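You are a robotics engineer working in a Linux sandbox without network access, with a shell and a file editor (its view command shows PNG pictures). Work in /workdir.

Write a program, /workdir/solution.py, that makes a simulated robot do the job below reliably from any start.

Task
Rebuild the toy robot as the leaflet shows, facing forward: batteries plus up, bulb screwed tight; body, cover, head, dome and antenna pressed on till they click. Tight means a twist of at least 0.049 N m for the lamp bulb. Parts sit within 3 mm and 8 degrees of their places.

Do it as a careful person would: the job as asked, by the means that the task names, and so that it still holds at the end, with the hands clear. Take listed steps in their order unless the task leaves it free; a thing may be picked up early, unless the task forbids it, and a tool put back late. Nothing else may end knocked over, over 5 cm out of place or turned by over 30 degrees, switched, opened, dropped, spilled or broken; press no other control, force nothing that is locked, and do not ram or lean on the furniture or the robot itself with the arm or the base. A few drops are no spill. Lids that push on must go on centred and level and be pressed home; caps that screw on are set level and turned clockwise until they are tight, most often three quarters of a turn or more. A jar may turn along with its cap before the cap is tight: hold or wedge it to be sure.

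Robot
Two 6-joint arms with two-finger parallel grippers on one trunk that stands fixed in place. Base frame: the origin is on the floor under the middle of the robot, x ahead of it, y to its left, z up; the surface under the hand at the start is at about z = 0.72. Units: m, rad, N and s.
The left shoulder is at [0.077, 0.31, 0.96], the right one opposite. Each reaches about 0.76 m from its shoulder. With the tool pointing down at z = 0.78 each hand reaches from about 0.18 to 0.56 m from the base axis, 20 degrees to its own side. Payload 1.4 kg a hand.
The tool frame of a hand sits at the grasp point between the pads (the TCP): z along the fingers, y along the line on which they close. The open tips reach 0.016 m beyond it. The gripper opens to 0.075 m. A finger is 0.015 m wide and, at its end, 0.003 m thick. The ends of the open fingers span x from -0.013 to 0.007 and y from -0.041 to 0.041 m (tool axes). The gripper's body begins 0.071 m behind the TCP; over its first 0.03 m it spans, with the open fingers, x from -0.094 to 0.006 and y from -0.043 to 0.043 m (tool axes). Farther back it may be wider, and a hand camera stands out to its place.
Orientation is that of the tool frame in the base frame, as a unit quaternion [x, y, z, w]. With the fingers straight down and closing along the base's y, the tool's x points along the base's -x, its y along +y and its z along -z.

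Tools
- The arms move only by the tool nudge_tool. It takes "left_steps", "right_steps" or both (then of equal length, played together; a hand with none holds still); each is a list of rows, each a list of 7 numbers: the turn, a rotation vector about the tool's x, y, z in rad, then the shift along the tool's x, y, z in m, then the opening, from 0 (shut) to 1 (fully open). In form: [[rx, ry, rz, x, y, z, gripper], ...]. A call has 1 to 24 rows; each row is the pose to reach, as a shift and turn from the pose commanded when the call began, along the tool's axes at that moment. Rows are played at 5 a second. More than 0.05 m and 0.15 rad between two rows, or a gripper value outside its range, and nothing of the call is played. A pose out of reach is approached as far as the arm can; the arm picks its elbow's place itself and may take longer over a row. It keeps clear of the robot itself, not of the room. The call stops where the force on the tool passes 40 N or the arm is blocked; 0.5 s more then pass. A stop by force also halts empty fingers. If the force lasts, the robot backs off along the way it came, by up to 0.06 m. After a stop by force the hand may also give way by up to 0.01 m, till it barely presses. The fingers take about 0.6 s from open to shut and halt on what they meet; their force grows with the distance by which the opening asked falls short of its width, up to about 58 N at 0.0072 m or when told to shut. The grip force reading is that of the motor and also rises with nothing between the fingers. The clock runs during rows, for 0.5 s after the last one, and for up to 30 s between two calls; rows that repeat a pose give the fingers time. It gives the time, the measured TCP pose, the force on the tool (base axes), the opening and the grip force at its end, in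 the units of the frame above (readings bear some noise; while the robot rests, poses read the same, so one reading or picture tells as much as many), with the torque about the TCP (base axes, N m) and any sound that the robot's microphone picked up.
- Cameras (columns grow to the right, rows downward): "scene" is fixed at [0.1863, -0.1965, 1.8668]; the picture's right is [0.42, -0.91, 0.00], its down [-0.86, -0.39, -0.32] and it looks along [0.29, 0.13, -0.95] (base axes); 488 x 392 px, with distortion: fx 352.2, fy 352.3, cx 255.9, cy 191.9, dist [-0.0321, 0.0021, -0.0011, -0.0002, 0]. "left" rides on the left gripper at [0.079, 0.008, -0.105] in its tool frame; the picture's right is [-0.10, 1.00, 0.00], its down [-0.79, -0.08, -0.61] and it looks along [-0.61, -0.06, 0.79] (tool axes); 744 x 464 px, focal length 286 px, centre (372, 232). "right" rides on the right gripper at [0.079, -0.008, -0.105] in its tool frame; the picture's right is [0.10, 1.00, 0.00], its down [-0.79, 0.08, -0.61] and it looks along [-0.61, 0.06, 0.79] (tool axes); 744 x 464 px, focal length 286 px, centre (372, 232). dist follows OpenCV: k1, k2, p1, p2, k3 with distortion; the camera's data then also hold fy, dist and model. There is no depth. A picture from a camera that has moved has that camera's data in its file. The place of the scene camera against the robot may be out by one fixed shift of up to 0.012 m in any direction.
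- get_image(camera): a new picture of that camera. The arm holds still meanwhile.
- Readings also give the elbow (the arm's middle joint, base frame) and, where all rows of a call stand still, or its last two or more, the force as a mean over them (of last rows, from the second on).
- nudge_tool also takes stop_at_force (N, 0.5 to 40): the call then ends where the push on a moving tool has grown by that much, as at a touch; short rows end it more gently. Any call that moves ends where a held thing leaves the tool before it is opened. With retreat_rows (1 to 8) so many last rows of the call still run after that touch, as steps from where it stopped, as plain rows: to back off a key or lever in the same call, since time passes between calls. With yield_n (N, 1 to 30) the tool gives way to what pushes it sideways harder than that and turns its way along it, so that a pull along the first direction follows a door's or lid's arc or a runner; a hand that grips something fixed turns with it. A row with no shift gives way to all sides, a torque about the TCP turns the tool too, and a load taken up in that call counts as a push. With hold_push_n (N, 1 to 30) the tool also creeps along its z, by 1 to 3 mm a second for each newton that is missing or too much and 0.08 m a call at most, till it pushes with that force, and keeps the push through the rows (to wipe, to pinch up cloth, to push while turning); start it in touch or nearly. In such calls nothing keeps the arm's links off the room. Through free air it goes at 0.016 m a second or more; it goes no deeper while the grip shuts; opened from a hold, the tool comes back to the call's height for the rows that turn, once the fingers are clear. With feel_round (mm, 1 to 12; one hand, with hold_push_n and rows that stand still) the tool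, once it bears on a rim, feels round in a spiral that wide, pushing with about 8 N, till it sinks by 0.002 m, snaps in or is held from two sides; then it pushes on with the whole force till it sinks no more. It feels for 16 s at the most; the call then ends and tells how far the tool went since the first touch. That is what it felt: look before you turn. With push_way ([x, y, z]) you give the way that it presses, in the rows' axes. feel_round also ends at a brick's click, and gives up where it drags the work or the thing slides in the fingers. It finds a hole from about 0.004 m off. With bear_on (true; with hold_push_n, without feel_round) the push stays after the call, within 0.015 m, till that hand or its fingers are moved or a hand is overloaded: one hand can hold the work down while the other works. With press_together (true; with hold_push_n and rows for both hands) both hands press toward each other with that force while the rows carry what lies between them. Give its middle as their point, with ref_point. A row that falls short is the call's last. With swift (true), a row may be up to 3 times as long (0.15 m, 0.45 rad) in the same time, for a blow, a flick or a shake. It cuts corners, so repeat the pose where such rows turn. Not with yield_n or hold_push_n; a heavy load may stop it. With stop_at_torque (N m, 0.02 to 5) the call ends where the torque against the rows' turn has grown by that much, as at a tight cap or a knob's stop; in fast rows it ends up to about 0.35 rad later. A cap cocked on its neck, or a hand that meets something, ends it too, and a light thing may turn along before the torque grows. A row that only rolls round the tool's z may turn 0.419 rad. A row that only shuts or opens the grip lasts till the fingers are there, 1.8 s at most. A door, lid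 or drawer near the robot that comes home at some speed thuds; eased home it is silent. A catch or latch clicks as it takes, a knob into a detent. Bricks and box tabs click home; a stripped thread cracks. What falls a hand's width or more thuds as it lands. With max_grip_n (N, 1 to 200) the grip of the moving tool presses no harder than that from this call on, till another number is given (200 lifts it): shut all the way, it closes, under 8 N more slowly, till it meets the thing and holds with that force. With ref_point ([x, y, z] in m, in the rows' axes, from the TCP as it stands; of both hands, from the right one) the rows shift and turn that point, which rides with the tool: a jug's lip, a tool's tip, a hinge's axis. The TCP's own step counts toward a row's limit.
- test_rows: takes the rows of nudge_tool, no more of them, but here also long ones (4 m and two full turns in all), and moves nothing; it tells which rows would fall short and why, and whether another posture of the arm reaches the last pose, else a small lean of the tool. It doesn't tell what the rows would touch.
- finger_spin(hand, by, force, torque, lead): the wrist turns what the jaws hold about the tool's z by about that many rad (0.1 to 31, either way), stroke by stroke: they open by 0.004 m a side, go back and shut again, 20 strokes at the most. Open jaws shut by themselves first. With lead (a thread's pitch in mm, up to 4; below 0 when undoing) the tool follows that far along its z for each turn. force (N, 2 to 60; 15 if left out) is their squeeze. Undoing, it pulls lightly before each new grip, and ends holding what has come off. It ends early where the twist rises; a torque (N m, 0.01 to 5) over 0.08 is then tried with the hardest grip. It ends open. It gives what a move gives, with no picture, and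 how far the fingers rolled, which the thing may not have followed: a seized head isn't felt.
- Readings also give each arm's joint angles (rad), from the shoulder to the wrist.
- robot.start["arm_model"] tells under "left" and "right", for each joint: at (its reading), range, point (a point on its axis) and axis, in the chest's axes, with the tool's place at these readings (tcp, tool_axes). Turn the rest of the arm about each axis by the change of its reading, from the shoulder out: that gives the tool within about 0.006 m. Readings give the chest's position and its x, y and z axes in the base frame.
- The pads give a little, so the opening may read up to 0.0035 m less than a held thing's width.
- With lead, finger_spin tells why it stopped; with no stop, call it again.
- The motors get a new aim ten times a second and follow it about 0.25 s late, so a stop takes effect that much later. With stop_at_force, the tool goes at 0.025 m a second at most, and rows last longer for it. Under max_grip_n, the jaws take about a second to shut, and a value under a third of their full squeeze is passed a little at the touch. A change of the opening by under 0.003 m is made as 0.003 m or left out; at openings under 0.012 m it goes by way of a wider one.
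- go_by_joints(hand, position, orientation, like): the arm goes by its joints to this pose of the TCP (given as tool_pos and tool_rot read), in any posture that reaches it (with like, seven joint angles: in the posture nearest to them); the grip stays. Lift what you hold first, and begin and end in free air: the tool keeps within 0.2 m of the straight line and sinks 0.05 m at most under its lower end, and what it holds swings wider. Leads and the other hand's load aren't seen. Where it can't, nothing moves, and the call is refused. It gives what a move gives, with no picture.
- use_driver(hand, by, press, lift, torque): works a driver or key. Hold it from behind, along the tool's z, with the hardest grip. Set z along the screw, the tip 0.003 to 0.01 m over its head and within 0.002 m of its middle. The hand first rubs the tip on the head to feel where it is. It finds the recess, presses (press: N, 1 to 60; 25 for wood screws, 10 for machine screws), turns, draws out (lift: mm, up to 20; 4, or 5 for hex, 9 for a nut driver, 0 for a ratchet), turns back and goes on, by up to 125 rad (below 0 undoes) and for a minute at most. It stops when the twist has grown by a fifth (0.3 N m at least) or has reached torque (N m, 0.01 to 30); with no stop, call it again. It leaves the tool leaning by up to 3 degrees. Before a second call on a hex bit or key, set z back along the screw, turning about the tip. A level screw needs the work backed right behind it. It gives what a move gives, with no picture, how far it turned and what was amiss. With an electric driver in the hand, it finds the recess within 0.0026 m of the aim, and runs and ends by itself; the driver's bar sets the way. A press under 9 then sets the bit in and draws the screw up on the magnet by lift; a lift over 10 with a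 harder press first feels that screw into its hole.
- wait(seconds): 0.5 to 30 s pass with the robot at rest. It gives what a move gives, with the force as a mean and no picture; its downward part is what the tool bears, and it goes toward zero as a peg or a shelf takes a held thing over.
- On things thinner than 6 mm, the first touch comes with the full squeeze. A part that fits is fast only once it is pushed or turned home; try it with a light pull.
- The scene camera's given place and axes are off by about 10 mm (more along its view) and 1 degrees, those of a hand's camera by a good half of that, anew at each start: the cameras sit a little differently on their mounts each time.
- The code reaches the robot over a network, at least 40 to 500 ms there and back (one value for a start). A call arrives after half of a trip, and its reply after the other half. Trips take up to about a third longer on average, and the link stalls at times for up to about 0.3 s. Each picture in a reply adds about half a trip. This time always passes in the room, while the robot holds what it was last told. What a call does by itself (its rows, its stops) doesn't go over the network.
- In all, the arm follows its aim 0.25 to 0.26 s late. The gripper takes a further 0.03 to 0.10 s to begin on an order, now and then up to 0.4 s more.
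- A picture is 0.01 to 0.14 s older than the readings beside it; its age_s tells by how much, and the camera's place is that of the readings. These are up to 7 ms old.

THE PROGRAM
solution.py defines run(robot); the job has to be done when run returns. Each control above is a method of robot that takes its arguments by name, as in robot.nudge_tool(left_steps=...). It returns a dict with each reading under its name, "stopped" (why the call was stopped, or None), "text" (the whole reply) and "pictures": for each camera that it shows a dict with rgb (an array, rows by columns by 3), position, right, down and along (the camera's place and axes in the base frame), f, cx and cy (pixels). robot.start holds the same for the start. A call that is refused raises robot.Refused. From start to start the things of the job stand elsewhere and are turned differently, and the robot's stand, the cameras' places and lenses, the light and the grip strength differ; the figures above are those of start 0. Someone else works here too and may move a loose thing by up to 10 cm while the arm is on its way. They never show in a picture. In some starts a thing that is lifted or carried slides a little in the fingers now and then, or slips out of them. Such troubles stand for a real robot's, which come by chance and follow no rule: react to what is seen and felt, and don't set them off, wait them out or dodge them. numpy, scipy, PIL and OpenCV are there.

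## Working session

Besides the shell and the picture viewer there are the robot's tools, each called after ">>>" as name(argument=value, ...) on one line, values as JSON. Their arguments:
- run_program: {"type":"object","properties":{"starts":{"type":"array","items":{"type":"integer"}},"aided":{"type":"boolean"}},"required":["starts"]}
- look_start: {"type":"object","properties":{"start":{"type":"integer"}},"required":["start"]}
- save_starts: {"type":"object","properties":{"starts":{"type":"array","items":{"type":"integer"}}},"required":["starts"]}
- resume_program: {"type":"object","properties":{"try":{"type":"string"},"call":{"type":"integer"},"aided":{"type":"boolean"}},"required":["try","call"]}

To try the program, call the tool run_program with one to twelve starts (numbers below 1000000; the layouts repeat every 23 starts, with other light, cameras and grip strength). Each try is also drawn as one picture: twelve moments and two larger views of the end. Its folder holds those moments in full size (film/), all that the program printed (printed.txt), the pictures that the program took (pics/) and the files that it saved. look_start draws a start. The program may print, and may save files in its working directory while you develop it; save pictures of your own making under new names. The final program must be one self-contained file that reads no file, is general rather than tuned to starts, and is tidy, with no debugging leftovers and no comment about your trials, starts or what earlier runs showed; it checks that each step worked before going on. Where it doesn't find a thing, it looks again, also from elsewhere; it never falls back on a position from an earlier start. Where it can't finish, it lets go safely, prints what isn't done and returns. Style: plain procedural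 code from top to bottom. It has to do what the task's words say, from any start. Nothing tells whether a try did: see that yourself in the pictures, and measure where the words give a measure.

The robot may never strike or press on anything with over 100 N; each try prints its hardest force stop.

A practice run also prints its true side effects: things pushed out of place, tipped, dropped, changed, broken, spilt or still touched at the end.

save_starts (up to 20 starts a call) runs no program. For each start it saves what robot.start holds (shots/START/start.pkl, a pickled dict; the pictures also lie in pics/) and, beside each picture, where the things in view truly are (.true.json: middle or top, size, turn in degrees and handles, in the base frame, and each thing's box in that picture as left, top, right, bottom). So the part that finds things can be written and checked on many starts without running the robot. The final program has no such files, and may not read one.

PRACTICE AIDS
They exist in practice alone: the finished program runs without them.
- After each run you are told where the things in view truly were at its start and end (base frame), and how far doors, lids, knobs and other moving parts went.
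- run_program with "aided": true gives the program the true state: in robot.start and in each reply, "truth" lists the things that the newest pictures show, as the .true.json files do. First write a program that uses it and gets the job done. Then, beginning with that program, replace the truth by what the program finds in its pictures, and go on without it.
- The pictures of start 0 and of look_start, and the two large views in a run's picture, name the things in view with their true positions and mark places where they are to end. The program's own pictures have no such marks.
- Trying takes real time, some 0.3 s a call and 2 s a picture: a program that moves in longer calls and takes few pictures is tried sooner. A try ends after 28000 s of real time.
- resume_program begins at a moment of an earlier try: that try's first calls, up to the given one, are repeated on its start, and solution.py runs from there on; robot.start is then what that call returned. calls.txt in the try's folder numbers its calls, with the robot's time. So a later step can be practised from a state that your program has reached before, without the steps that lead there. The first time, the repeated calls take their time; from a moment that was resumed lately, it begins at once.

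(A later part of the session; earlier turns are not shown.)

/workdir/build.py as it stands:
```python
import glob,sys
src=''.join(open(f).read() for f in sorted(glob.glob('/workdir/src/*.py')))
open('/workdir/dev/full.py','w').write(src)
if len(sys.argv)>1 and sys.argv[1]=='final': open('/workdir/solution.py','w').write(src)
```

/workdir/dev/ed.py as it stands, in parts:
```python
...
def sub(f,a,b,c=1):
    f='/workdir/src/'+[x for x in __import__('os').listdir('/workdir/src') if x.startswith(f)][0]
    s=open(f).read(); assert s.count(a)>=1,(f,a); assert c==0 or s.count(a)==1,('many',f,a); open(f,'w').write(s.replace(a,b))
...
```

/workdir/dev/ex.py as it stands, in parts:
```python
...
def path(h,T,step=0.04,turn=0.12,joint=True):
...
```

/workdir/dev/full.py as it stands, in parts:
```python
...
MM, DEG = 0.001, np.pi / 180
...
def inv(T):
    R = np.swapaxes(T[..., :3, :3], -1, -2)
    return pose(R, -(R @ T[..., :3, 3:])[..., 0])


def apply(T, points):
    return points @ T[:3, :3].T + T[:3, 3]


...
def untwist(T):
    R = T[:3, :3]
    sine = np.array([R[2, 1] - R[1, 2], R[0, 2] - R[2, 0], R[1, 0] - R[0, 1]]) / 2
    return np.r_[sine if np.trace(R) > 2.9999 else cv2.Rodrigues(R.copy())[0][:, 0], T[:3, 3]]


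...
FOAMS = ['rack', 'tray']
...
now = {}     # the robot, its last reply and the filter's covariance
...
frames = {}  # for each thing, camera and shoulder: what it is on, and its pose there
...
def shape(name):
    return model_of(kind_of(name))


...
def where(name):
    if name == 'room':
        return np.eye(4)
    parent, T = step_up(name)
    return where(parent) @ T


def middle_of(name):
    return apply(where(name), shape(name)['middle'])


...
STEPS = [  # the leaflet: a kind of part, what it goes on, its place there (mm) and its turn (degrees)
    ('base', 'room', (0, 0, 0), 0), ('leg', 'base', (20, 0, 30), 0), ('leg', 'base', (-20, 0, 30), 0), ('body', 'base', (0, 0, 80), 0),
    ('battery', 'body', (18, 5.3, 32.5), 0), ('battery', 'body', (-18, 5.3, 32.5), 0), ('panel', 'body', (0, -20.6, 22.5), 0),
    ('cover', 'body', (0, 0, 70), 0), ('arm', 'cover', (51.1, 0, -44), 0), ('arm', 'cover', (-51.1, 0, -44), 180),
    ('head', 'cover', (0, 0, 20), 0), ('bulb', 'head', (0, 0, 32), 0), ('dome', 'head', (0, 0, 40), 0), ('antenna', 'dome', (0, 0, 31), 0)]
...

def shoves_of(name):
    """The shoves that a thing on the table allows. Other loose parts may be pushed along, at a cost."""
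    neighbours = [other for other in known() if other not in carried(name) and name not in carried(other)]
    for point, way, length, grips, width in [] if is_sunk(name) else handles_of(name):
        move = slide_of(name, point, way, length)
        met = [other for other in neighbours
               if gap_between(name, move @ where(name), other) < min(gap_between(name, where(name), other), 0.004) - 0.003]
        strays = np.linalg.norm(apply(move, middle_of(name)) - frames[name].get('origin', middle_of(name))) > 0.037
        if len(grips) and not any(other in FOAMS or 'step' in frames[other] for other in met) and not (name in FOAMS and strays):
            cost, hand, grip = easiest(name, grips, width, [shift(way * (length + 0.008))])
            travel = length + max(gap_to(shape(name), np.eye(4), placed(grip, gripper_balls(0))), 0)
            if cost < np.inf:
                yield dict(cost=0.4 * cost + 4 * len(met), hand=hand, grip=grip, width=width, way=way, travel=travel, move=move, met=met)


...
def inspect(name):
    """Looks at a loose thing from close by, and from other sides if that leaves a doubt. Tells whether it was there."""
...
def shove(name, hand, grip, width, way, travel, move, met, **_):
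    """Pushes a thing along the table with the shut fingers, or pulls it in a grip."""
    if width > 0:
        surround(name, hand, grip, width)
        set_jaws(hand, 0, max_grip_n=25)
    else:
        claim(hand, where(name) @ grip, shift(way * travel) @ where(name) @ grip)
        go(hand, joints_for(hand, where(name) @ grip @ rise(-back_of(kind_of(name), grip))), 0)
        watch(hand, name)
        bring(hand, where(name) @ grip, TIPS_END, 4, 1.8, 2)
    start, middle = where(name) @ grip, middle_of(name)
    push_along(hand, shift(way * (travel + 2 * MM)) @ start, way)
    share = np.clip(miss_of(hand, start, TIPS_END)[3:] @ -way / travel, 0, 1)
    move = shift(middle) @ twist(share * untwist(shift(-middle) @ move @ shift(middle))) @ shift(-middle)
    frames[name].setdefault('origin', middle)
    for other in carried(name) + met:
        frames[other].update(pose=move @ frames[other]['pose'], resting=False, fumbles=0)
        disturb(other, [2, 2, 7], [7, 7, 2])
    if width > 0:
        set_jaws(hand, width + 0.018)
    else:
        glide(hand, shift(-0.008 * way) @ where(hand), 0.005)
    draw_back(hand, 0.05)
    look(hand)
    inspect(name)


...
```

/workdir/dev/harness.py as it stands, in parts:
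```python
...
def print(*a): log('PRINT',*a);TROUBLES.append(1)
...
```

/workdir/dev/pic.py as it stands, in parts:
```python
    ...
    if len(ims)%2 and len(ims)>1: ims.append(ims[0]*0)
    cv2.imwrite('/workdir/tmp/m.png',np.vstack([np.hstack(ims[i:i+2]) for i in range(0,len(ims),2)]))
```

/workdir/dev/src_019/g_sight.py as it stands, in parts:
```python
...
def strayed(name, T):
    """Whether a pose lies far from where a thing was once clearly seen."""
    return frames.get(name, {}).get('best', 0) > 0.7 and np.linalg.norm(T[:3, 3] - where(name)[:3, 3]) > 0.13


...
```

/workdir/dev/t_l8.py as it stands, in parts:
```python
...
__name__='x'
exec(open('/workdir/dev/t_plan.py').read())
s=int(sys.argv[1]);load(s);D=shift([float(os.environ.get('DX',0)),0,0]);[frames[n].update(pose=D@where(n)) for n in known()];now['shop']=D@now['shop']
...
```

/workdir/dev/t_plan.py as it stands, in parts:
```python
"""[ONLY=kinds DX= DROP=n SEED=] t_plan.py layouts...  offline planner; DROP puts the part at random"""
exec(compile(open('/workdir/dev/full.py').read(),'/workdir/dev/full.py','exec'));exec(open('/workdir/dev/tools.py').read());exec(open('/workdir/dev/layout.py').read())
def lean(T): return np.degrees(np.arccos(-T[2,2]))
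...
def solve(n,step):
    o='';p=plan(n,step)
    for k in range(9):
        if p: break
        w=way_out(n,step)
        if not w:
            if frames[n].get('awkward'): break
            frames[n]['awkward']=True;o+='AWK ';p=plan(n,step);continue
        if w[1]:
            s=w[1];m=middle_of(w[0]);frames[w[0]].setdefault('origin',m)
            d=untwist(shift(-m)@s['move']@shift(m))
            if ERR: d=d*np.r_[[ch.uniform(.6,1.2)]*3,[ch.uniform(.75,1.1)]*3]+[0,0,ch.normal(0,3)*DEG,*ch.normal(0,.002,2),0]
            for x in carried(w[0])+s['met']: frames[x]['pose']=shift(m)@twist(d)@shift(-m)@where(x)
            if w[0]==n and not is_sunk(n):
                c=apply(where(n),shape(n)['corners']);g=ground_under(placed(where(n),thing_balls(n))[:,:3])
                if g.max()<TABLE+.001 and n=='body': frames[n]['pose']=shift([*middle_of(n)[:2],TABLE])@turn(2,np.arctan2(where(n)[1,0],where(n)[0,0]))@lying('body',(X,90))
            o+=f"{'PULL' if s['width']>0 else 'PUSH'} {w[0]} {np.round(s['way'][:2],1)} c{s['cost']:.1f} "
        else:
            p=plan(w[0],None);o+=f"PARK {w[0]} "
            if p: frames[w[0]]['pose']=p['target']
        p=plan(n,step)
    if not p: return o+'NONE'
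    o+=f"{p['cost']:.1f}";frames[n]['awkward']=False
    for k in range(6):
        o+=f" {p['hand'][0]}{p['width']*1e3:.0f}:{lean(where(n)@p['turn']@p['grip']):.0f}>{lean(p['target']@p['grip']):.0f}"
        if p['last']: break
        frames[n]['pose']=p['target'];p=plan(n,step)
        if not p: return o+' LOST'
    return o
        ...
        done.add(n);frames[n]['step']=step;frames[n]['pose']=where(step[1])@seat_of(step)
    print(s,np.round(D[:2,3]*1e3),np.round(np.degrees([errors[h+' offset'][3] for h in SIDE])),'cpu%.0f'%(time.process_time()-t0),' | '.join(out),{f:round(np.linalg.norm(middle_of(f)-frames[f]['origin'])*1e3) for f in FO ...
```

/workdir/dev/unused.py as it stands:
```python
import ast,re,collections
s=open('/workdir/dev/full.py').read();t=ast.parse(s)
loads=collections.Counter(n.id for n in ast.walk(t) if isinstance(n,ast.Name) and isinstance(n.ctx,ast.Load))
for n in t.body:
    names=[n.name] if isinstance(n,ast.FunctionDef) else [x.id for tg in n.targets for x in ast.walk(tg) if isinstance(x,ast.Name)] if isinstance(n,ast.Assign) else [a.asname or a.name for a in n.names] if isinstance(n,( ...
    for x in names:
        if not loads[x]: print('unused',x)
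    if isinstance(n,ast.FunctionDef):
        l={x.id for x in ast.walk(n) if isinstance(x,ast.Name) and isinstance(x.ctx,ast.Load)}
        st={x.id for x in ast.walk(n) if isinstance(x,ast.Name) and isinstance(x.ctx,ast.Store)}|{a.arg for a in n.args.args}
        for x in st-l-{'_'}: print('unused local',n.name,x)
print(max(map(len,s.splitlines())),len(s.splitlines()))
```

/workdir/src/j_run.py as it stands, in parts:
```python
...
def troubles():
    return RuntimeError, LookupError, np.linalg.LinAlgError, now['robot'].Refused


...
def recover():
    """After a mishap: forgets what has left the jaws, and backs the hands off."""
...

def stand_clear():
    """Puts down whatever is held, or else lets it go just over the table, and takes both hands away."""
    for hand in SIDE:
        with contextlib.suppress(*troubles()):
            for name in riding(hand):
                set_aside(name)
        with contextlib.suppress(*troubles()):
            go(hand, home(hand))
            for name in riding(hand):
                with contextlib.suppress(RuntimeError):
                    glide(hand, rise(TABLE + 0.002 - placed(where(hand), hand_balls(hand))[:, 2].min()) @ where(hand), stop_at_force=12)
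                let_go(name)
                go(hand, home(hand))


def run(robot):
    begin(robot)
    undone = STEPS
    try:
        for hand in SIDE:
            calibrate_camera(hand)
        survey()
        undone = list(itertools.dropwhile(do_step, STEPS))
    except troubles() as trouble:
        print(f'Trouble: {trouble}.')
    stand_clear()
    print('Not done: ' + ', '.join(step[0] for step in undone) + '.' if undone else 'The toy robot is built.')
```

```bash
cd /workdir; export OMP_NUM_THREADS=1 OPENBLAS_NUM_THREADS=1
python - <<'E'
import sys;sys.path.insert(0,'/workdir/dev')
from ed import *
sub('h','''def shoves_of(name):
    """The shoves that a thing on the table allows. Other loose parts may be pushed along, at a cost."""''','''def strayed(name, move=np.eye(4)):
    """How far a thing is from its place before the first shove, or would be after a move, as a share of 5 cm or of 30 degrees."""
    T = inv(frames[name].get('origin', where(name))) @ move @ where(name)
    return max(np.linalg.norm(T[:2, 3]) / 0.05, abs(untwist(T)[2]) / (30 * DEG))


def shoves_of(name):
    """The shoves that a thing on the table allows. It costs more to push other loose parts along, or a foam so far that it has to go back."""''')
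sub('h','''        strays = np.linalg.norm(apply(move, middle_of(name)) - frames[name].get('origin', middle_of(name))) > 0.037
        if len(grips) and not any(other in FOAMS or 'step' in frames[other] for other in met) and not (name in FOAMS and strays):''','''        far = strayed(name, move) if name in FOAMS else 0
        if len(grips) and not any(other in FOAMS or 'step' in frames[other] for other in met) and far < 1.6:''')
sub('h','''                yield dict(cost=0.4 * cost + 4 * len(met), hand=hand,''','''                cost = 0.4 * cost + 4 * len(met) + 6 * (far > 0.75)
                yield dict(cost=cost, hand=hand,''')
sub('i','''    frames[name].setdefault('origin', middle)''','''    frames[name].setdefault('origin', where(name))''')
sub('j','''def stand_clear():''','''def shove_back(foam):
    """Brings a foam that has been shoved far back toward its place. Tells whether it is near enough."""
    now['failed'] = []
    for _ in range(5):
        now['trying'] = []
        try:
            if foam not in frames or strayed(foam) < 0.8:
                return True
            if inspect(foam):
                push = min(shoves_of(foam), key=lambda push: strayed(foam, push['move']) + 0.02 * push['cost'], default=None)
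                if push and strayed(foam, push['move']) < strayed(foam):
                    shove(foam, **push)
        except troubles() as trouble:
            print(f'Trouble: {trouble}.')
            now['failed'] += now['trying']
            recover()
    return strayed(foam) < 1


def stand_clear():''')
sub('j','''        undone = list(itertools.dropwhile(do_step, STEPS))
''','''        undone = [step[0] for step in itertools.dropwhile(do_step, STEPS)]
        undone += [f'putting the {foam} back' for foam in FOAMS if not shove_back(foam)]
''')
sub('j','''    undone = STEPS
''','''    undone = [step[0] for step in STEPS]
''')
sub('j','''', '.join(step[0] for step in undone)''','''', '.join(undone)''')
s=open('dev/t_plan.py').read()
s=s.replace("frames[w[0]].setdefault('origin',m)","frames[w[0]].setdefault('origin',where(w[0]))")
s=s.replace("    print(s,np.round(D[:2,3]*1e3)","""    for f in FOAMS:
        for k in range(5):
            if f not in frames or strayed(f)<.8: break
            push=min(shoves_of(f), key=lambda push: strayed(f, push['move']) + 0.02 * push['cost'], default=None)
            if push: out.append(f"BACK {f} {strayed(f):.2f}>{strayed(f,push['move']):.2f}");frames[f]['pose']=push['move']@where(f)
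    print(s,np.round(D[:2,3]*1e3)""")
s=s.replace("round(np.linalg.norm(middle_of(f)-frames[f]['origin'])*1e3)","round(strayed(f)*50)")
open('dev/t_plan.py','w').write(s)
E
grep -n "origin" src/*.py; grep -n "def relabel" -A12 src/*.py; sed -n '/^def run/,$p' src/j_run.py; python build.py
(for s in 4 5 6; do ONLY=antenna,bulb ERR=1 SEED=$s python dev/t_plan.py 8; done > tmp/a.txt 2>&1 &  for s in 4 5 6; do ONLY=antenna,bulb ERR=1 SEED=$s python dev/t_plan.py 21; done > tmp/b.txt 2>&1; wait); cat tmp/a.txt tmp/b.txt
```

```text
src/b_shapes.py:48:    """The pieces of each kind of thing. The origin is under its middle, and its front is toward -y."""
src/g_sight.py:22:    """The pose of a thing that lies in this way on the ground, with its middle over the origin."""
src/h_plan.py:210:    T = inv(frames[name].get('origin', where(name))) @ move @ where(name)
src/i_skills.py:233:    frames[name].setdefault('origin', where(name))
src/d_world.py:174:def relabel(name, S):
src/d_world.py-175-    """Turns the thing's own frame."""
src/d_world.py-176-    F = np.eye(SIZE)
src/d_world.py-177-    F[SPAN[name], SPAN[name]] = adjoint(inv(S))
src/d_world.py-178-    now['P'] = F @ now['P'] @ F.T
src/d_world.py-179-    frames[name]['pose'] = frames[name]['pose'] @ S
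src/d_world.py-180-
src/d_world.py-181-
src/d_world.py-182-def tool_at(hand, q):
src/d_world.py-183-    return where(hand + ' shoulder') @ forward(hand, q + joint_error(hand, q))
src/d_world.py-184-
src/d_world.py-185-
src/d_world.py-186-def joints_for(hand, T):
def run(robot):
    begin(robot)
    undone = [step[0] for step in STEPS]
    try:
        for hand in SIDE:
            calibrate_camera(hand)
        survey()
        undone = [step[0] for step in itertools.dropwhile(do_step, STEPS)]
        undone += [f'putting the {foam} back' for foam in FOAMS if not shove_back(foam)]
    except troubles() as trouble:
        print(f'Trouble: {trouble}.')
    stand_clear()
    print('Not done: ' + ', '.join(undone) + '.' if undone else 'The toy robot is built.')
8 [19.  0.] [-0.  4.] cpu100 bulb PULL rack [-0.6 -0.8] c4.0 PUSH rack [0.1 1. ] c0.0 PULL rack [-1. -0.] c10.0 9.1 r29:30>0 l15:0>90 | ante PUSH rack [ 1.  -0.3] c0.0 4.6 r12:45>45 {'rack': 34}
8 [13.  7.] [ 0. -3.] cpu69 bulb PULL rack [-1. -0.] c4.0 9.1 r29:30>0 r15:0>90 | ante PUSH rack [ 1.  -0.1] c0.0 4.6 r12:45>45 {'rack': 18}
8 [ 2. -4.] [ 3. -3.] cpu69 bulb PULL rack [-1. -0.] c4.0 9.5 r29:23>8 l15:8>83 | ante PUSH rack [1. 0.] c0.0 4.6 r12:45>45 {'rack': 8}
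21 [19.  0.] [-0.  4.] cpu98 bulb 8.9 r29:0>0 r15:8>83 | ante PULL rack [-0.6 -0.8] c0.1 PUSH rack [-0.3 -1. ] c6.1 AWK 14.5 r48:37>8 r12:45>45 {'rack': 39}
21 [13.  7.] [ 0. -3.] cpu82 bulb 8.9 r29:0>0 r15:0>90 | ante PULL rack [-1. -0.] c0.1 PULL rack [-1. -0.] c6.1 11.8 r48:37>8 l12:45>45 | BACK rack 1.15>0.72 {'rack': 36}
21 [ 2. -4.] [ 3. -3.] cpu80 bulb 8.9 r29:0>0 r15:8>83 | ante PULL rack [-1. -0.] c0.1 PULL rack [-1. -0.] c0.1 11.8 r48:30>0 r12:45>45 {'rack': 31}
```

```bash
cd /workdir; export OMP_NUM_THREADS=1 OPENBLAS_NUM_THREADS=1
(ONLY=body,antenna,bulb ERR=1 SEED=7 python dev/t_plan.py 20 7 > tmp/a.txt 2>&1 &  ONLY=body,antenna,bulb ERR=1 SEED=8 python dev/t_plan.py 22 5 > tmp/b.txt 2>&1; wait); cat tmp/a.txt tmp/b.txt
python build.py final; python dev/unused.py; python -m py_compile solution.py; wc solution.py; rm -rf dev/src_031; cp -r src dev/src_031
```

```text
20 [ 6. 10.] [-2.  1.] cpu21 body PUSH body [-0.9 -0.4] c0.5 2.9 r53:77>22 | bulb 1.1 r15:0>0 | ante 5.0 r4:45>45 {}
7 [22. -7.] [ 0. -4.] cpu60 body 6.2 r70:60>30 r53:45>45 | bulb 8.4 r15:0>0 l15:0>90 | ante PUSH rack [1. 0.] c0.0 4.6 r12:45>45 {'rack': 17}
22 [-8. 12.] [-0. -0.] cpu83 body 6.0 r70:60>30 l53:45>45 | bulb PULL rack [-0.6  0.8] c0.1 PULL rack [-1. -0.] c6.1 9.0 r15:15>0 l15:0>90 | ante 4.7 r12:38>52 | BACK rack 1.16>0.78 {'rack': 39}
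5 [-21.  -8.] [4. 4.] cpu41 body 8.1 l70:38>52 r53:0>0 r53:45>45 | bulb 10.1 r29:23>8 r15:8>83 | ante 5.1 r12:30>60 {}
unused run
162 2577
  2577  18325 135116 solution.py
```

>>> run_program(starts=[212,213,214,215,216,217,218,219,220,221,222,223])

```text
start 212: the program ran to its end; ended at 1704 s after 894 calls; force stops 0; side effects: none; picture: runs/031_start212/film.png
truly, at the start (base frame, m): track base middle [0.591, -0.085, 0.767], turned -83.0 degrees; robot leg middle [0.477, 0.3, 0.745], turned 31.0 degrees; robot leg middle [0.571, 0.273, 0.745], turned 18.0 degrees; battery middle [0.491, 0.246, 0.744], turned 167.0 degrees; battery middle [0.492, 0.156, 0.748], turned -90.0 degrees; dial panel middle [0.492, 0.084, 0.754], turned -90.0 degrees; robot arm middle [0.62, -0.215, 0.779], turned -90.0 degrees; robot arm middle [0.62, -0.32, 0.779], turned -90.0 degrees; robot body middle [0.607, 0.066, 0.762], turned 149.0 degrees; shoulder cover middle [0.553, -0.25, 0.751], turned -90.0 degrees; robot head middle [0.576, -0.409, 0.749], turned -15.0 degrees; lamp bulb middle [0.45, -0.362, 0.727], turned -179.0 degrees; lamp dome middle [0.484, -0.198, 0.755], turned 3.0 degrees; antenna middle [0.487, -0.41, 0.726], turned 102.0 degrees; red price sign middle [0.29, -0.8, 0.737], turned -90.0 degrees; green size sign middle [0.37, -0.8, 0.737], turned -90.0 degrees
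truly, at the end (base frame, m): track base middle [0.317, -0.03, 0.767], turned -88.0 degrees; robot leg middle [0.317, -0.05, 0.775], turned -89.0 degrees; robot leg middle [0.316, -0.009, 0.775], turned 92.0 degrees; dial panel middle [0.296, -0.03, 0.853], turned -89.0 degrees; robot arm middle [0.314, 0.032, 0.864], turned 92.0 degrees; robot arm middle [0.319, -0.091, 0.864], turned -88.0 degrees; robot body middle [0.316, -0.03, 0.838], turned -88.0 degrees; shoulder cover middle [0.316, -0.03, 0.885], turned -88.0 degrees; robot head middle [0.317, -0.03, 0.912], turned -90.0 degrees; lamp bulb middle [0.317, -0.03, 0.937], turned -175.0 degrees; lamp dome middle [0.317, -0.03, 0.95], turned 45.0 degrees; antenna middle [0.317, -0.03, 0.985], turned -104.0 degrees; foam block middle [0.556, -0.28, 0.762], turned -90.0 degrees; blue t-shirt middle [0.563, -0.671, 0.752], its own corners (two of the hem, then the upper outer ends) [[0.484, -0.675, 0.721], [0.556, -0.667, 0.721], [0.612, -0.769, 0.721], [0.508, -0.594, 0.721]], the middle of its top edge [0.647, -0.693, 0.725], 21% lying open
Trouble: the body sits another way in the jaws.
The toy robot is built.

start 213: the program ran to its end; ended at 1702 s after 860 calls; force stops 0; side effects: none; picture: runs/031_start213/film.png
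truly, at the start (base frame, m): track base middle [0.596, -0.171, 0.767], turned -56.0 degrees; robot leg middle [0.506, 0.206, 0.745], turned 140.0 degrees; robot leg middle [0.52, 0.084, 0.761], turned 8.0 degrees; battery middle [0.42, 0.182, 0.744], turned -78.0 degrees; battery middle [0.445, 0.058, 0.748], turned -90.0 degrees; dial panel middle [0.445, -0.014, 0.754], turned -90.0 degrees; robot arm middle [0.57, -0.315, 0.779], turned -90.0 degrees; robot arm middle [0.57, -0.42, 0.779], turned -90.0 degrees; robot body middle [0.504, -0.022, 0.762], turned 110.0 degrees; shoulder cover middle [0.502, -0.35, 0.751], turned -90.0 degrees; robot head middle [0.536, -0.504, 0.751], turned -146.0 degrees; lamp bulb middle [0.43, -0.512, 0.727], turned 86.0 degrees; lamp dome middle [0.317, -0.315, 0.74], turned 56.0 degrees; antenna middle [0.343, -0.373, 0.726], turned 68.0 degrees; red price sign middle [0.24, -0.9, 0.737], turned -90.0 degrees; green size sign middle [0.32, -0.9, 0.737], turned -90.0 degrees
truly, at the end (base frame, m): track base middle [0.31, -0.045, 0.767], turned -91.0 degrees; robot leg middle [0.309, -0.066, 0.775], turned -91.0 degrees; robot leg middle [0.31, -0.025, 0.775], turned 89.0 degrees; robot arm middle [0.309, -0.107, 0.864], turned -91.0 degrees; robot arm middle [0.311, 0.016, 0.864], turned 89.0 degrees; robot body middle [0.309, -0.045, 0.838], turned -91.0 degrees; shoulder cover middle [0.309, -0.045, 0.885], turned -91.0 degrees; robot head middle [0.31, -0.045, 0.912], turned -93.0 degrees; lamp dome middle [0.31, -0.045, 0.95], turned -139.0 degrees; antenna middle [0.31, -0.045, 0.985], turned -79.0 degrees; foam block middle [0.505, -0.38, 0.762], turned -90.0 degrees
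The toy robot is built.

start 214: the program ran to its end; ended at 2162 s after 1017 calls; force stops 0; side effects: none; picture: runs/031_start214/film.png
truly, at the start (base frame, m): track base middle [0.577, -0.063, 0.767], turned -40.0 degrees; robot leg middle [0.589, 0.273, 0.745], turned -48.0 degrees; robot leg middle [0.577, 0.197, 0.761], turned -89.0 degrees; battery middle [0.491, 0.26, 0.744], turned -76.0 degrees; battery middle [0.547, 0.276, 0.744], turned -85.0 degrees; dial panel middle [0.49, 0.088, 0.754], turned -90.0 degrees; robot arm middle [0.62, -0.215, 0.779], turned -90.0 degrees; robot arm middle [0.62, -0.32, 0.779], turned -90.0 degrees; robot body middle [0.64, 0.093, 0.762], turned -135.0 degrees; shoulder cover middle [0.552, -0.25, 0.751], turned -90.0 degrees; robot head middle [0.513, -0.351, 0.757], turned 171.0 degrees; lamp bulb middle [0.485, -0.402, 0.727], turned -156.0 degrees; lamp dome middle [0.37, -0.155, 0.74], turned -113.0 degrees; antenna middle [0.451, -0.36, 0.726], turned 169.0 degrees; red price sign middle [0.29, -0.8, 0.737], turned -90.0 degrees; green size sign middle [0.37, -0.8, 0.737], turned -90.0 degrees
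truly, at the end (base frame, m): track base middle [0.304, -0.055, 0.767], turned -82.0 degrees; robot leg middle [0.302, -0.035, 0.775], turned 98.0 degrees; robot leg middle [0.308, -0.075, 0.775], turned -82.0 degrees; dial panel middle [0.284, -0.058, 0.853], turned -81.0 degrees; robot arm middle [0.314, -0.115, 0.864], turned -81.0 degrees; robot arm middle [0.295, 0.006, 0.864], turned 99.0 degrees; robot body middle [0.304, -0.055, 0.838], turned -82.0 degrees; shoulder cover middle [0.304, -0.055, 0.885], turned -81.0 degrees; robot head middle [0.304, -0.055, 0.912], turned -85.0 degrees; lamp dome middle [0.304, -0.055, 0.95], turned 75.0 degrees; antenna middle [0.304, -0.055, 0.985], turned -56.0 degrees; foam block middle [0.586, -0.276, 0.762], turned -87.0 degrees; blue t-shirt middle [0.563, -0.671, 0.752], its own corners (two of the hem, then the upper outer ends) [[0.484, -0.675, 0.721], [0.556, -0.667, 0.721], [0.612, -0.769, 0.721], [0.508, -0.594, 0.721]], the middle of its top edge [0.647, -0.693, 0.725], 21% lying open; foam block middle [0.555, 0.14, 0.728], turned -90.0 degrees
The toy robot is built.

start 215: the program ran to its end; ended at 2258 s after 1130 calls; force stops 0; side effects: none; picture: runs/031_start215/film.png
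truly, at the start (base frame, m): track base middle [0.487, -0.072, 0.767], turned 46.0 degrees; robot leg middle [0.575, 0.307, 0.745], turned 40.0 degrees; robot leg middle [0.456, 0.269, 0.745], turned 109.0 degrees; battery middle [0.455, 0.212, 0.748], turned -93.0 degrees; battery middle [0.452, 0.162, 0.748], turned -93.0 degrees; dial panel middle [0.449, 0.09, 0.754], turned -93.0 degrees; robot arm middle [0.57, -0.215, 0.779], turned -90.0 degrees; robot arm middle [0.57, -0.32, 0.779], turned -90.0 degrees; robot body middle [0.601, 0.093, 0.762], turned -95.0 degrees; shoulder cover middle [0.502, -0.25, 0.751], turned -90.0 degrees; robot head middle [0.496, -0.425, 0.741], turned 122.0 degrees; lamp bulb middle [0.613, -0.291, 0.727], turned 131.0 degrees; lamp dome middle [0.328, -0.213, 0.739], turned -51.0 degrees; antenna middle [0.401, -0.287, 0.726], turned 81.0 degrees; foam block middle [0.505, -0.28, 0.762], turned -90.0 degrees; foam block middle [0.516, 0.139, 0.728], turned -93.0 degrees
truly, at the end (base frame, m): track base middle [0.316, -0.039, 0.767], turned -89.0 degrees; robot leg middle [0.316, -0.019, 0.775], turned 91.0 degrees; robot leg middle [0.317, -0.059, 0.775], turned 91.0 degrees; dial panel middle [0.295, -0.04, 0.853], turned -88.0 degrees; robot arm middle [0.315, 0.022, 0.864], turned 92.0 degrees; robot arm middle [0.318, -0.1, 0.864], turned -88.0 degrees; robot body middle [0.316, -0.039, 0.838], turned -88.0 degrees; shoulder cover middle [0.316, -0.039, 0.885], turned -88.0 degrees; robot head middle [0.316, -0.039, 0.912], turned -92.0 degrees; lamp dome middle [0.316, -0.039, 0.95], turned 180.0 degrees; antenna middle [0.316, -0.039, 0.985], turned 126.0 degrees; foam block middle [0.506, -0.302, 0.762],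 turned -88.0 degrees; blue t-shirt middle [0.513, -0.671, 0.752], its own corners (two of the hem, then the upper outer ends) [[0.434, -0.675, 0.721], [0.506, -0.667, 0.721], [0.562, -0.769, 0.721], [0.458, -0.594, 0.721]], the middle of its top edge [0.597, -0.693, 0.725], 21% lying open; foam block middle [0.516, 0.139, 0.728], turned -93.0 degrees
Trouble: the left arm was stopped (stopped in row 4 (left hand): the arm was blocked (hand on something outside); the commanded pose is now the measured one).
Trouble: the jaws did not shut squarely on the body.
Trouble: the left arm was stopped (out of reach).
The toy robot is built.

start 216: the program ran to its end; ended at 2227 s after 945 calls; force stops 0; side effects: none; picture: runs/031_start216/film.png
truly, at the start (base frame, m): track base middle [0.49, -0.121, 0.767], turned -60.0 degrees; robot leg middle [0.604, 0.186, 0.761], turned -65.0 degrees; robot leg middle [0.506, 0.233, 0.735], turned -173.0 degrees; battery middle [0.45, 0.151, 0.748], turned -87.0 degrees; battery middle [0.458, 0.224, 0.744], turned -60.0 degrees; dial panel middle [0.457, 0.029, 0.754], turned -87.0 degrees; robot arm middle [0.57, -0.265, 0.779], turned -90.0 degrees; robot arm middle [0.57, -0.37, 0.779], turned -90.0 degrees; robot body middle [0.517, 0.033, 0.762], turned -75.0 degrees; shoulder cover middle [0.502, -0.3, 0.751], turned -90.0 degrees; robot head middle [0.502, -0.448, 0.752], turned 109.0 degrees; lamp bulb middle [0.437, -0.355, 0.742], turned -90.0 degrees; lamp dome middle [0.356, -0.238, 0.739], turned -164.0 degrees; antenna middle [0.503, -0.514, 0.726], turned 71.0 degrees; foam block middle [0.505, -0.33, 0.762], turned -90.0 degrees; foam block middle [0.519, 0.085, 0.728], turned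 -87.0 degrees
truly, at the end (base frame, m): track base middle [0.325, -0.045, 0.767], turned -91.0 degrees; robot leg middle [0.325, -0.065, 0.775], turned -91.0 degrees; robot leg middle [0.325, -0.025, 0.775], turned 89.0 degrees; dial panel middle [0.304, -0.044, 0.853], turned -91.0 degrees; robot arm middle [0.324, -0.106, 0.864], turned -90.0 degrees; robot arm middle [0.325, 0.017, 0.864], turned 90.0 degrees; robot body middle [0.324, -0.045, 0.838], turned -91.0 degrees; shoulder cover middle [0.324, -0.045, 0.885], turned -90.0 degrees; robot head middle [0.325, -0.045, 0.912], turned -94.0 degrees; lamp dome middle [0.325, -0.045, 0.95], turned -180.0 degrees; antenna middle [0.325, -0.045, 0.985], turned -155.0 degrees; foam block middle [0.505, -0.33, 0.762], turned -90.0 degrees; blue t-shirt middle [0.513, -0.721, 0.752], its own corners (two of the hem, then the upper outer ends) [[0.434, -0.725, 0.721], [0.506, -0.717, 0.721], [0.562, -0.819, 0.721], [0.458, -0.644, 0.721]], the middle of its top edge [0.597, -0.743, 0.725], 21% lying open
Trouble: the left arm was stopped (stopped in row 6 (left hand): the held thing left the tool; the commanded pose is now the measured one).
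Trouble: the body sits another way in the jaws.
The toy robot is built.

start 217: the program ran to its end; ended at 1678 s after 888 calls; force stops 0; side effects: none; picture: runs/031_start217/film.png
truly, at the start (base frame, m): track base middle [0.517, -0.091, 0.767], turned -99.0 degrees; robot leg middle [0.643, 0.233, 0.761], turned -170.0 degrees; robot leg middle [0.554, 0.159, 0.761], turned -107.0 degrees; battery middle [0.484, 0.265, 0.744], turned 72.0 degrees; battery middle [0.528, 0.248, 0.744], turned -49.0 degrees; dial panel middle [0.49, 0.088, 0.754], turned -90.0 degrees; robot arm middle [0.62, -0.215, 0.779], turned -90.0 degrees; robot arm middle [0.62, -0.32, 0.779], turned -90.0 degrees; robot body middle [0.601, 0.049, 0.762], turned 139.0 degrees; shoulder cover middle [0.552, -0.25, 0.751], turned -90.0 degrees; robot head middle [0.57, -0.419, 0.741], turned 135.0 degrees; lamp bulb middle [0.487, -0.305, 0.742], turned -90.0 degrees; lamp dome middle [0.388, -0.21, 0.739], turned 42.0 degrees; antenna middle [0.456, -0.433, 0.726], turned 87.0 degrees; foam block middle [0.555, -0.28, 0.762], turned -90.0 degrees
truly, at the end (base frame, m): track base middle [0.335, -0.039, 0.767], turned -90.0 degrees; robot leg middle [0.335, -0.019, 0.775], turned -91.0 degrees; robot leg middle [0.335, -0.059, 0.775], turned -90.0 degrees; dial panel middle [0.314, -0.039, 0.853], turned -90.0 degrees; robot arm middle [0.335, -0.1, 0.864], turned -90.0 degrees; robot arm middle [0.335, 0.023, 0.864], turned 90.0 degrees; robot body middle [0.335, -0.039, 0.838], turned -90.0 degrees; shoulder cover middle [0.335, -0.039, 0.885], turned -90.0 degrees; robot head middle [0.335, -0.039, 0.912], turned -93.0 degrees; lamp dome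 middle [0.335, -0.039, 0.95], turned 57.0 degrees; antenna middle [0.335, -0.039, 0.985], turned -169.0 degrees; foam block middle [0.555, -0.28, 0.762], turned -90.0 degrees; foam block middle [0.555, 0.14, 0.728], turned -90.0 degrees; blue t-shirt middle [0.563, -0.671, 0.752], its own corners (two of the hem, then the upper outer ends) [[0.484, -0.675, 0.721], [0.556, -0.667, 0.721], [0.612, -0.769, 0.721], [0.508, -0.594, 0.721]], the middle of its top edge [0.647, -0.693, 0.725], 21% lying open
Trouble: the panel sits another way in the jaws.
The toy robot is built.

start 218: the program ran to its end; ended at 1640 s after 874 calls; force stops 0; side effects: none; picture: runs/031_start218/film.png
truly, at the start (base frame, m): track base middle [0.595, -0.021, 0.767], turned -62.0 degrees; robot leg middle [0.474, 0.344, 0.745], turned 90.0 degrees; robot leg middle [0.537, 0.253, 0.761], turned -84.0 degrees; battery middle [0.571, 0.325, 0.744], turned -140.0 degrees; battery middle [0.481, 0.197, 0.748], turned -84.0 degrees; dial panel middle [0.488, 0.125, 0.754], turned -84.0 degrees; robot arm middle [0.62, -0.165, 0.779], turned -90.0 degrees; robot arm middle [0.62, -0.27, 0.779], turned -90.0 degrees; robot body middle [0.608, 0.125, 0.762], turned 100.0 degrees; shoulder cover middle [0.552, -0.2, 0.751], turned -90.0 degrees; robot head middle [0.535, -0.329, 0.757], turned 87.0 degrees; lamp bulb middle [0.45, -0.246, 0.727], turned -69.0 degrees; lamp dome middle [0.469, -0.175, 0.755], turned 161.0 degrees; antenna middle [0.466, -0.374, 0.726], turned 19.0 degrees; foam block middle [0.555, -0.23, 0.762], turned -90.0 degrees; foam block middle [0.547, 0.184, 0.728], turned -84.0 degrees
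truly, at the end (base frame, m): track base middle [0.336, -0.038, 0.767], turned -90.0 degrees; robot leg middle [0.335, -0.058, 0.775], turned -90.0 degrees; robot leg middle [0.335, -0.018, 0.775], turned 91.0 degrees; dial panel middle [0.315, -0.038, 0.853], turned -90.0 degrees; robot arm middle [0.335, 0.024, 0.864], turned 91.0 degrees; robot arm middle [0.336, -0.099, 0.864], turned -89.0 degrees; robot body middle [0.335, -0.038, 0.838], turned -90.0 degrees; shoulder cover middle [0.335, -0.038, 0.885], turned -89.0 degrees; robot head middle [0.336, -0.038, 0.912], turned -91.0 degrees; foam block middle [0.578, -0.231, 0.762], turned -92.0 degrees; foam block middle [0.547, 0.184, 0.728], turned -84.0 degrees; blue t-shirt middle [0.563, -0.621, 0.752], its own corners (two of the hem, then the upper outer ends) [[0.484, -0.625, 0.721], [0.556, -0.617, 0.721], [0.612, -0.719, 0.721], [0.508, -0.544, 0.721]], the middle of its top edge [0.647, -0.643, 0.725], 21% lying open; red price sign middle [0.29, -0.75, 0.737], turned -90.0 degrees; green size sign middle [0.37, -0.75, 0.737], turned -90.0 degrees
Trouble: the fingers did not get round the base.
The toy robot is built.

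start 219: the program ran to its end; ended at 1958 s after 947 calls; force stops 0; side effects: none; picture: runs/031_start219/film.png
truly, at the start (base frame, m): track base middle [0.535, -0.017, 0.767], turned -26.0 degrees; robot leg middle [0.419, 0.222, 0.733], turned -112.0 degrees; robot leg middle [0.502, 0.184, 0.761], turned -3.0 degrees; battery middle [0.512, 0.315, 0.744], turned -54.0 degrees; battery middle [0.542, 0.295, 0.744], turned -98.0 degrees; dial panel middle [0.62, 0.115, 0.754], turned -3.0 degrees; robot arm middle [0.62, -0.165, 0.779], turned -90.0 degrees; robot arm middle [0.62, -0.27, 0.779], turned -90.0 degrees; robot body middle [0.625, 0.292, 0.758], turned -5.0 degrees; shoulder cover middle [0.552, -0.2, 0.751], turned -90.0 degrees; robot head middle [0.557, -0.376, 0.741], turned 112.0 degrees; lamp bulb middle [0.452, -0.244, 0.727], turned 159.0 degrees; lamp dome middle [0.479, -0.146, 0.755], turned -88.0 degrees; antenna middle [0.479, -0.424, 0.726], turned 35.0 degrees; foam block middle [0.555, -0.23, 0.762], turned -90.0 degrees; foam block middle [0.572, 0.183, 0.728], turned -3.0 degrees
truly, at the end (base frame, m): track base middle [0.317, -0.047, 0.767], turned -92.0 degrees; robot leg middle [0.316, -0.068, 0.775], turned -92.0 degrees; robot leg middle [0.318, -0.028, 0.775], turned 88.0 degrees; robot arm middle [0.316, -0.109, 0.864], turned -91.0 degrees; robot arm middle [0.318, 0.014, 0.864], turned 89.0 degrees; robot body middle [0.317, -0.047, 0.838], turned -91.0 degrees; shoulder cover middle [0.317, -0.047, 0.885], turned -91.0 degrees; robot head middle [0.317, -0.047, 0.912], turned -92.0 degrees; lamp dome middle [0.317, -0.047, 0.95], turned -76.0 degrees; antenna middle [0.317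, -0.047, 0.985], turned -75.0 degrees; foam block middle [0.555, -0.23, 0.762], turned -90.0 degrees; blue t-shirt middle [0.563, -0.621, 0.752], its own corners (two of the hem, then the upper outer ends) [[0.484, -0.625, 0.721], [0.556, -0.617, 0.721], [0.612, -0.719, 0.721], [0.508, -0.544, 0.721]], the middle of its top edge [0.647, -0.643, 0.725], 21% lying open; red price sign middle [0.29, -0.75, 0.737], turned -90.0 degrees; green size sign middle [0.37, -0.75, 0.737], turned -90.0 degrees; foam block middle [0.572, 0.183, 0.728], turned -3.0 degrees
The toy robot is built.

start 220: the program ran to its end; ended at 1825 s after 936 calls; force stops 0; side effects: none; picture: runs/031_start220/film.png
truly, at the start (base frame, m): track base middle [0.591, -0.092, 0.767], turned -87.0 degrees; robot leg middle [0.643, 0.166, 0.761], turned -88.0 degrees; robot leg middle [0.495, 0.298, 0.733], turned -65.0 degrees; battery middle [0.49, 0.21, 0.748], turned -90.0 degrees; battery middle [0.49, 0.16, 0.748], turned -90.0 degrees; dial panel middle [0.49, 0.088, 0.754], turned -90.0 degrees; robot arm middle [0.62, -0.215, 0.779], turned -90.0 degrees; robot arm middle [0.62, -0.32, 0.779], turned -90.0 degrees; robot body middle [0.574, 0.063, 0.762], turned 122.0 degrees; shoulder cover middle [0.552, -0.25, 0.751], turned -90.0 degrees; robot head middle [0.524, -0.369, 0.757], turned -103.0 degrees; lamp bulb middle [0.471, -0.404, 0.727], turned -63.0 degrees; lamp dome middle [0.393, -0.241, 0.739], turned 146.0 degrees; antenna middle [0.406, -0.279, 0.726], turned -68.0 degrees; foam block middle [0.555, -0.28, 0.762], turned -90.0 degrees; foam block middle [0.555, 0.14, 0.728], turned -90.0 degrees
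truly, at the end (base frame, m): track base middle [0.312, -0.045, 0.767], turned -91.0 degrees; robot leg middle [0.313, -0.025, 0.775], turned -91.0 degrees; robot leg middle [0.312, -0.065, 0.775], turned 89.0 degrees; robot arm middle [0.311, -0.106, 0.864], turned -91.0 degrees; robot arm middle [0.313, 0.017, 0.864], turned 89.0 degrees; robot body middle [0.312, -0.045, 0.838], turned -91.0 degrees; shoulder cover middle [0.312, -0.045, 0.885], turned -91.0 degrees; robot head middle [0.312, -0.045, 0.912], turned -95.0 degrees; foam block middle [0.555, -0.28, 0.762], turned -90.0 degrees; blue t-shirt middle [0.563, -0.671, 0.752], its own corners (two of the hem, then the upper outer ends) [[0.484, -0.675, 0.721], [0.556, -0.667, 0.721], [0.612, -0.769, 0.721], [0.508, -0.594, 0.721]], the middle of its top edge [0.647, -0.693, 0.725], 21% lying open; foam block middle [0.555, 0.14, 0.728], turned -90.0 degrees
Trouble: the right arm has no clear way.
The toy robot is built.

start 221: the program ran to its end; ended at 1813 s after 929 calls; force stops 0; side effects: none; picture: runs/031_start221/film.png
truly, at the start (base frame, m): track base middle [0.537, -0.028, 0.767], turned 161.0 degrees; robot leg middle [0.583, 0.294, 0.761], turned 0.0 degrees; robot leg middle [0.497, 0.203, 0.761], turned 12.0 degrees; battery middle [0.445, 0.328, 0.744], turned 134.0 degrees; battery middle [0.449, 0.199, 0.748], turned -83.0 degrees; dial panel middle [0.458, 0.128, 0.754], turned -83.0 degrees; robot arm middle [0.57, -0.165, 0.779], turned -90.0 degrees; robot arm middle [0.57, -0.27, 0.779], turned -90.0 degrees; robot body middle [0.553, 0.108, 0.762], turned 93.0 degrees; shoulder cover middle [0.502, -0.2, 0.751], turned -90.0 degrees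; robot head middle [0.515, -0.361, 0.741], turned 162.0 degrees; lamp bulb middle [0.416, -0.338, 0.727], turned -149.0 degrees; lamp dome middle [0.414, -0.189, 0.755], turned -103.0 degrees; antenna middle [0.42, -0.414, 0.726], turned -114.0 degrees; green size sign middle [0.32, -0.75, 0.737], turned -90.0 degrees; red price sign middle [0.24, -0.75, 0.737], turned -90.0 degrees
truly, at the end (base frame, m): track base middle [0.325, -0.042, 0.767], turned -91.0 degrees; robot leg middle [0.325, -0.023, 0.775], turned 90.0 degrees; robot leg middle [0.325, -0.063, 0.775], turned 90.0 degrees; robot arm middle [0.324, -0.104, 0.864], turned -90.0 degrees; robot arm middle [0.325, 0.019, 0.864], turned 90.0 degrees; robot body middle [0.324, -0.042, 0.838], turned -90.0 degrees; shoulder cover middle [0.324, -0.042, 0.885], turned -90.0 degrees; robot head middle [0.325, -0.042, 0.912], turned -94.0 degrees; lamp bulb middle [0.325, -0.042, 0.937], turned -135.0 degrees; lamp dome middle [0.325, -0.042, 0.95], turned 12.0 degrees; antenna middle [0.325, -0.042, 0.985], turned -82.0 degrees; foam block middle [0.505, -0.23, 0.762], turned -90.0 degrees; blue t-shirt middle [0.513, -0.621, 0.752], its own corners (two of the hem, then the upper outer ends) [[0.434, -0.625, 0.721], [0.506, -0.617, 0.721], [0.562, -0.719, 0.721], [0.458, -0.544, 0.721]], the middle of its top edge [0.597, -0.643, 0.725], 21% lying open; foam block middle [0.516, 0.187, 0.728], turned -83.0 degrees; green size sign middle [0.32, -0.75, 0.737], turned -90.0 degrees; red price sign middle [0.24, -0.75, 0.737], turned -90.0 degrees
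Trouble: the body has moved.
The toy robot is built.

start 222: the program ran to its end; ended at 2213 s after 962 calls; force stops 0; side effects: none; picture: runs/031_start222/film.png
truly, at the start (base frame, m): track base middle [0.546, -0.179, 0.767], turned 141.0 degrees; robot leg middle [0.486, 0.196, 0.745], turned 65.0 degrees; robot leg middle [0.534, 0.054, 0.761], turned 57.0 degrees; battery middle [0.49, 0.11, 0.748], turned -90.0 degrees; battery middle [0.547, 0.149, 0.744], turned -157.0 degrees; dial panel middle [0.49, -0.012, 0.754], turned -90.0 degrees; robot arm middle [0.62, -0.315, 0.779], turned -90.0 degrees; robot arm middle [0.62, -0.42, 0.779], turned -90.0 degrees; robot body middle [0.603, -0.024, 0.762], turned -33.0 degrees; shoulder cover middle [0.553, -0.35, 0.751], turned -90.0 degrees; robot head middle [0.571, -0.525, 0.741], turned -134.0 degrees; lamp bulb middle [0.449, -0.368, 0.727], turned 170.0 degrees; lamp dome middle [0.379, -0.297, 0.739], turned 30.0 degrees; antenna middle [0.467, -0.564, 0.726], turned 20.0 degrees; foam block middle [0.555, -0.38, 0.762], turned -90.0 degrees
truly, at the end (base frame, m): track base middle [0.314, -0.049, 0.767], turned -91.0 degrees; robot leg middle [0.314, -0.07, 0.775], turned -91.0 degrees; robot leg middle [0.315, -0.029, 0.775], turned 89.0 degrees; robot arm middle [0.314, -0.111, 0.864], turned -90.0 degrees; robot arm middle [0.315, 0.012, 0.864], turned 90.0 degrees; robot body middle [0.314, -0.049, 0.838], turned -91.0 degrees; shoulder cover middle [0.314, -0.049, 0.885], turned -90.0 degrees; robot head middle [0.314, -0.049, 0.912], turned -93.0 degrees; lamp bulb middle [0.314, -0.049, 0.937], turned -127.0 degrees; lamp dome middle [0.314, -0.049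, 0.95], turned 73.0 degrees; antenna middle [0.314, -0.049, 0.985], turned -90.0 degrees; foam block middle [0.571, -0.378, 0.762], turned -88.0 degrees
Trouble: the left arm has no clear way.
Trouble: the bulb sits another way in the jaws.
The toy robot is built.

start 223: the program ran to its end; ended at 1985 s after 968 calls; force stops 0; side effects: none; picture: runs/031_start223/film.png
truly, at the start (base frame, m): track base middle [0.588, -0.073, 0.767], turned -4.0 degrees; robot leg middle [0.705, 0.142, 0.735], turned -123.0 degrees; robot leg middle [0.481, 0.186, 0.761], turned -174.0 degrees; battery middle [0.563, 0.25, 0.744], turned 50.0 degrees; battery middle [0.499, 0.263, 0.744], turned 111.0 degrees; dial panel middle [0.49, 0.088, 0.754], turned -90.0 degrees; robot arm middle [0.62, -0.215, 0.779], turned -90.0 degrees; robot arm middle [0.62, -0.32, 0.779], turned -90.0 degrees; robot body middle [0.569, 0.085, 0.762], turned -129.0 degrees; shoulder cover middle [0.552, -0.25, 0.751], turned -90.0 degrees; robot head middle [0.573, -0.41, 0.749], turned 103.0 degrees; lamp bulb middle [0.49, -0.397, 0.727], turned 72.0 degrees; lamp dome middle [0.367, -0.224, 0.739], turned 91.0 degrees; antenna middle [0.492, -0.474, 0.726], turned -122.0 degrees; foam block middle [0.555, -0.28, 0.762], turned -90.0 degrees; foam block middle [0.555, 0.14, 0.728], turned -90.0 degrees
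truly, at the end (base frame, m): 
Trouble: the right arm was stopped (stopped in row 7 (right hand): the held thing left the tool; the commanded pose is now the measured one).
Trouble: the leg is not where it was.
Trouble: the fingers did not get round the leg.
The toy robot is built.
```

View /workdir/runs/031_start214/film.png

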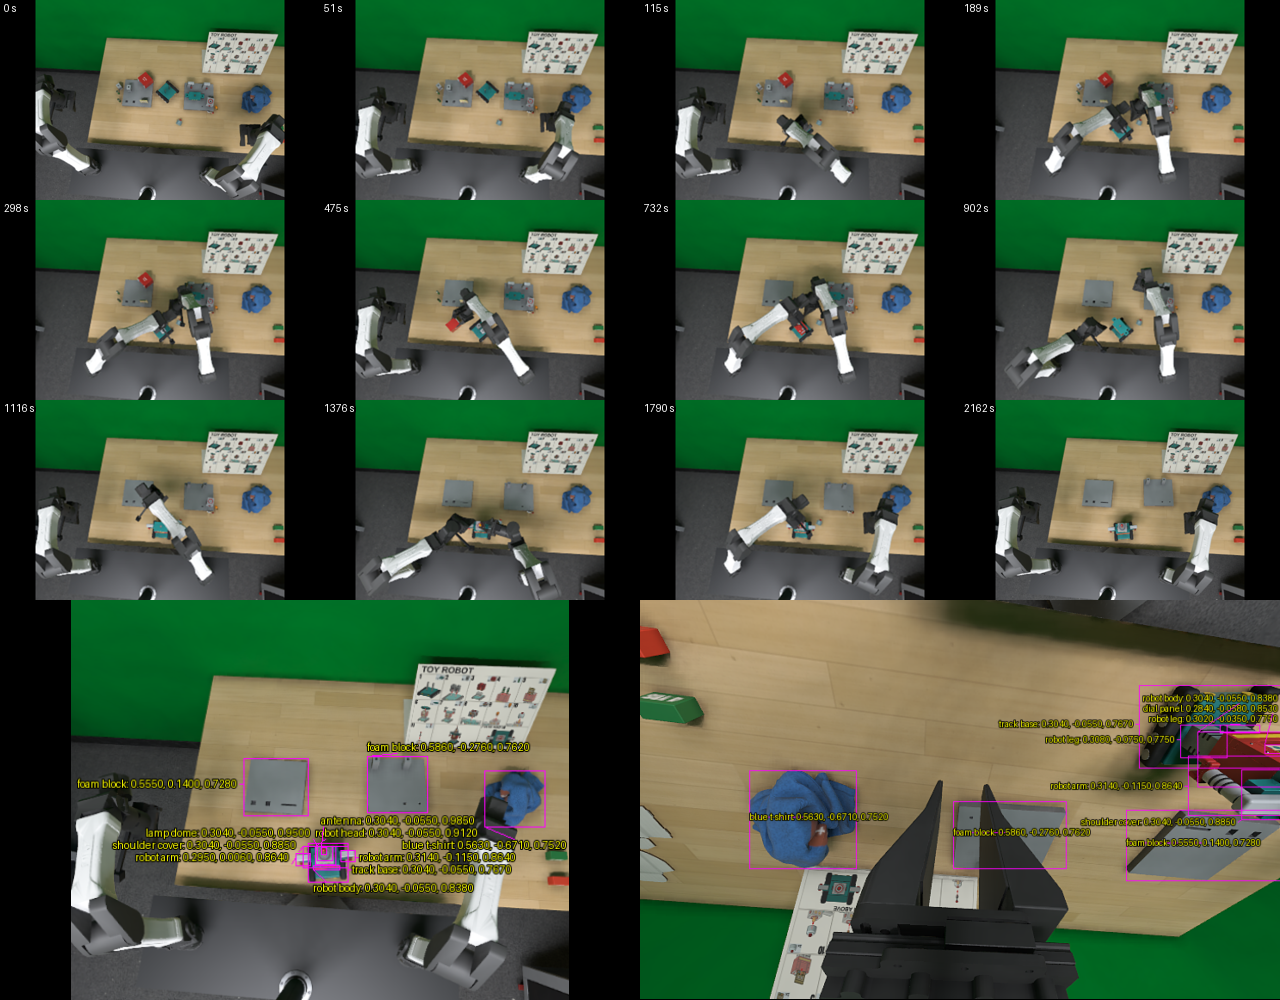

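```bash
cd /workdir; ls runs/031_start223/film | tr '\n' ' '; python - <<'E'
import cv2,glob,numpy as np
ims=[]
for r in ['030_start201','030_start204','031_start218','031_start220','031_start223','030_start208']:
    im=cv2.imread(f'runs/{r}/film.png');h,w=im.shape[:2]
    c=im[int(h*.56):]
    c=cv2.resize(c,(900,int(c.shape[0]*900/w)))
    cv2.putText(c,r,(5,20),0,.7,(0,0,255),2);ims.append(c)
print(h,w)
cv2.imwrite('tmp/m.png',np.vstack([np.hstack(ims[i:i+2]) for i in (0,2,4)]))
E
```

```text
00_0s.png 01_50s.png 02_102s.png 03_172s.png 04_281s.png 05_443s.png 06_721s.png 07_892s.png 08_1102s.png 09_1363s.png 10_1678s.png 11_1985s.png 1000 1280
```

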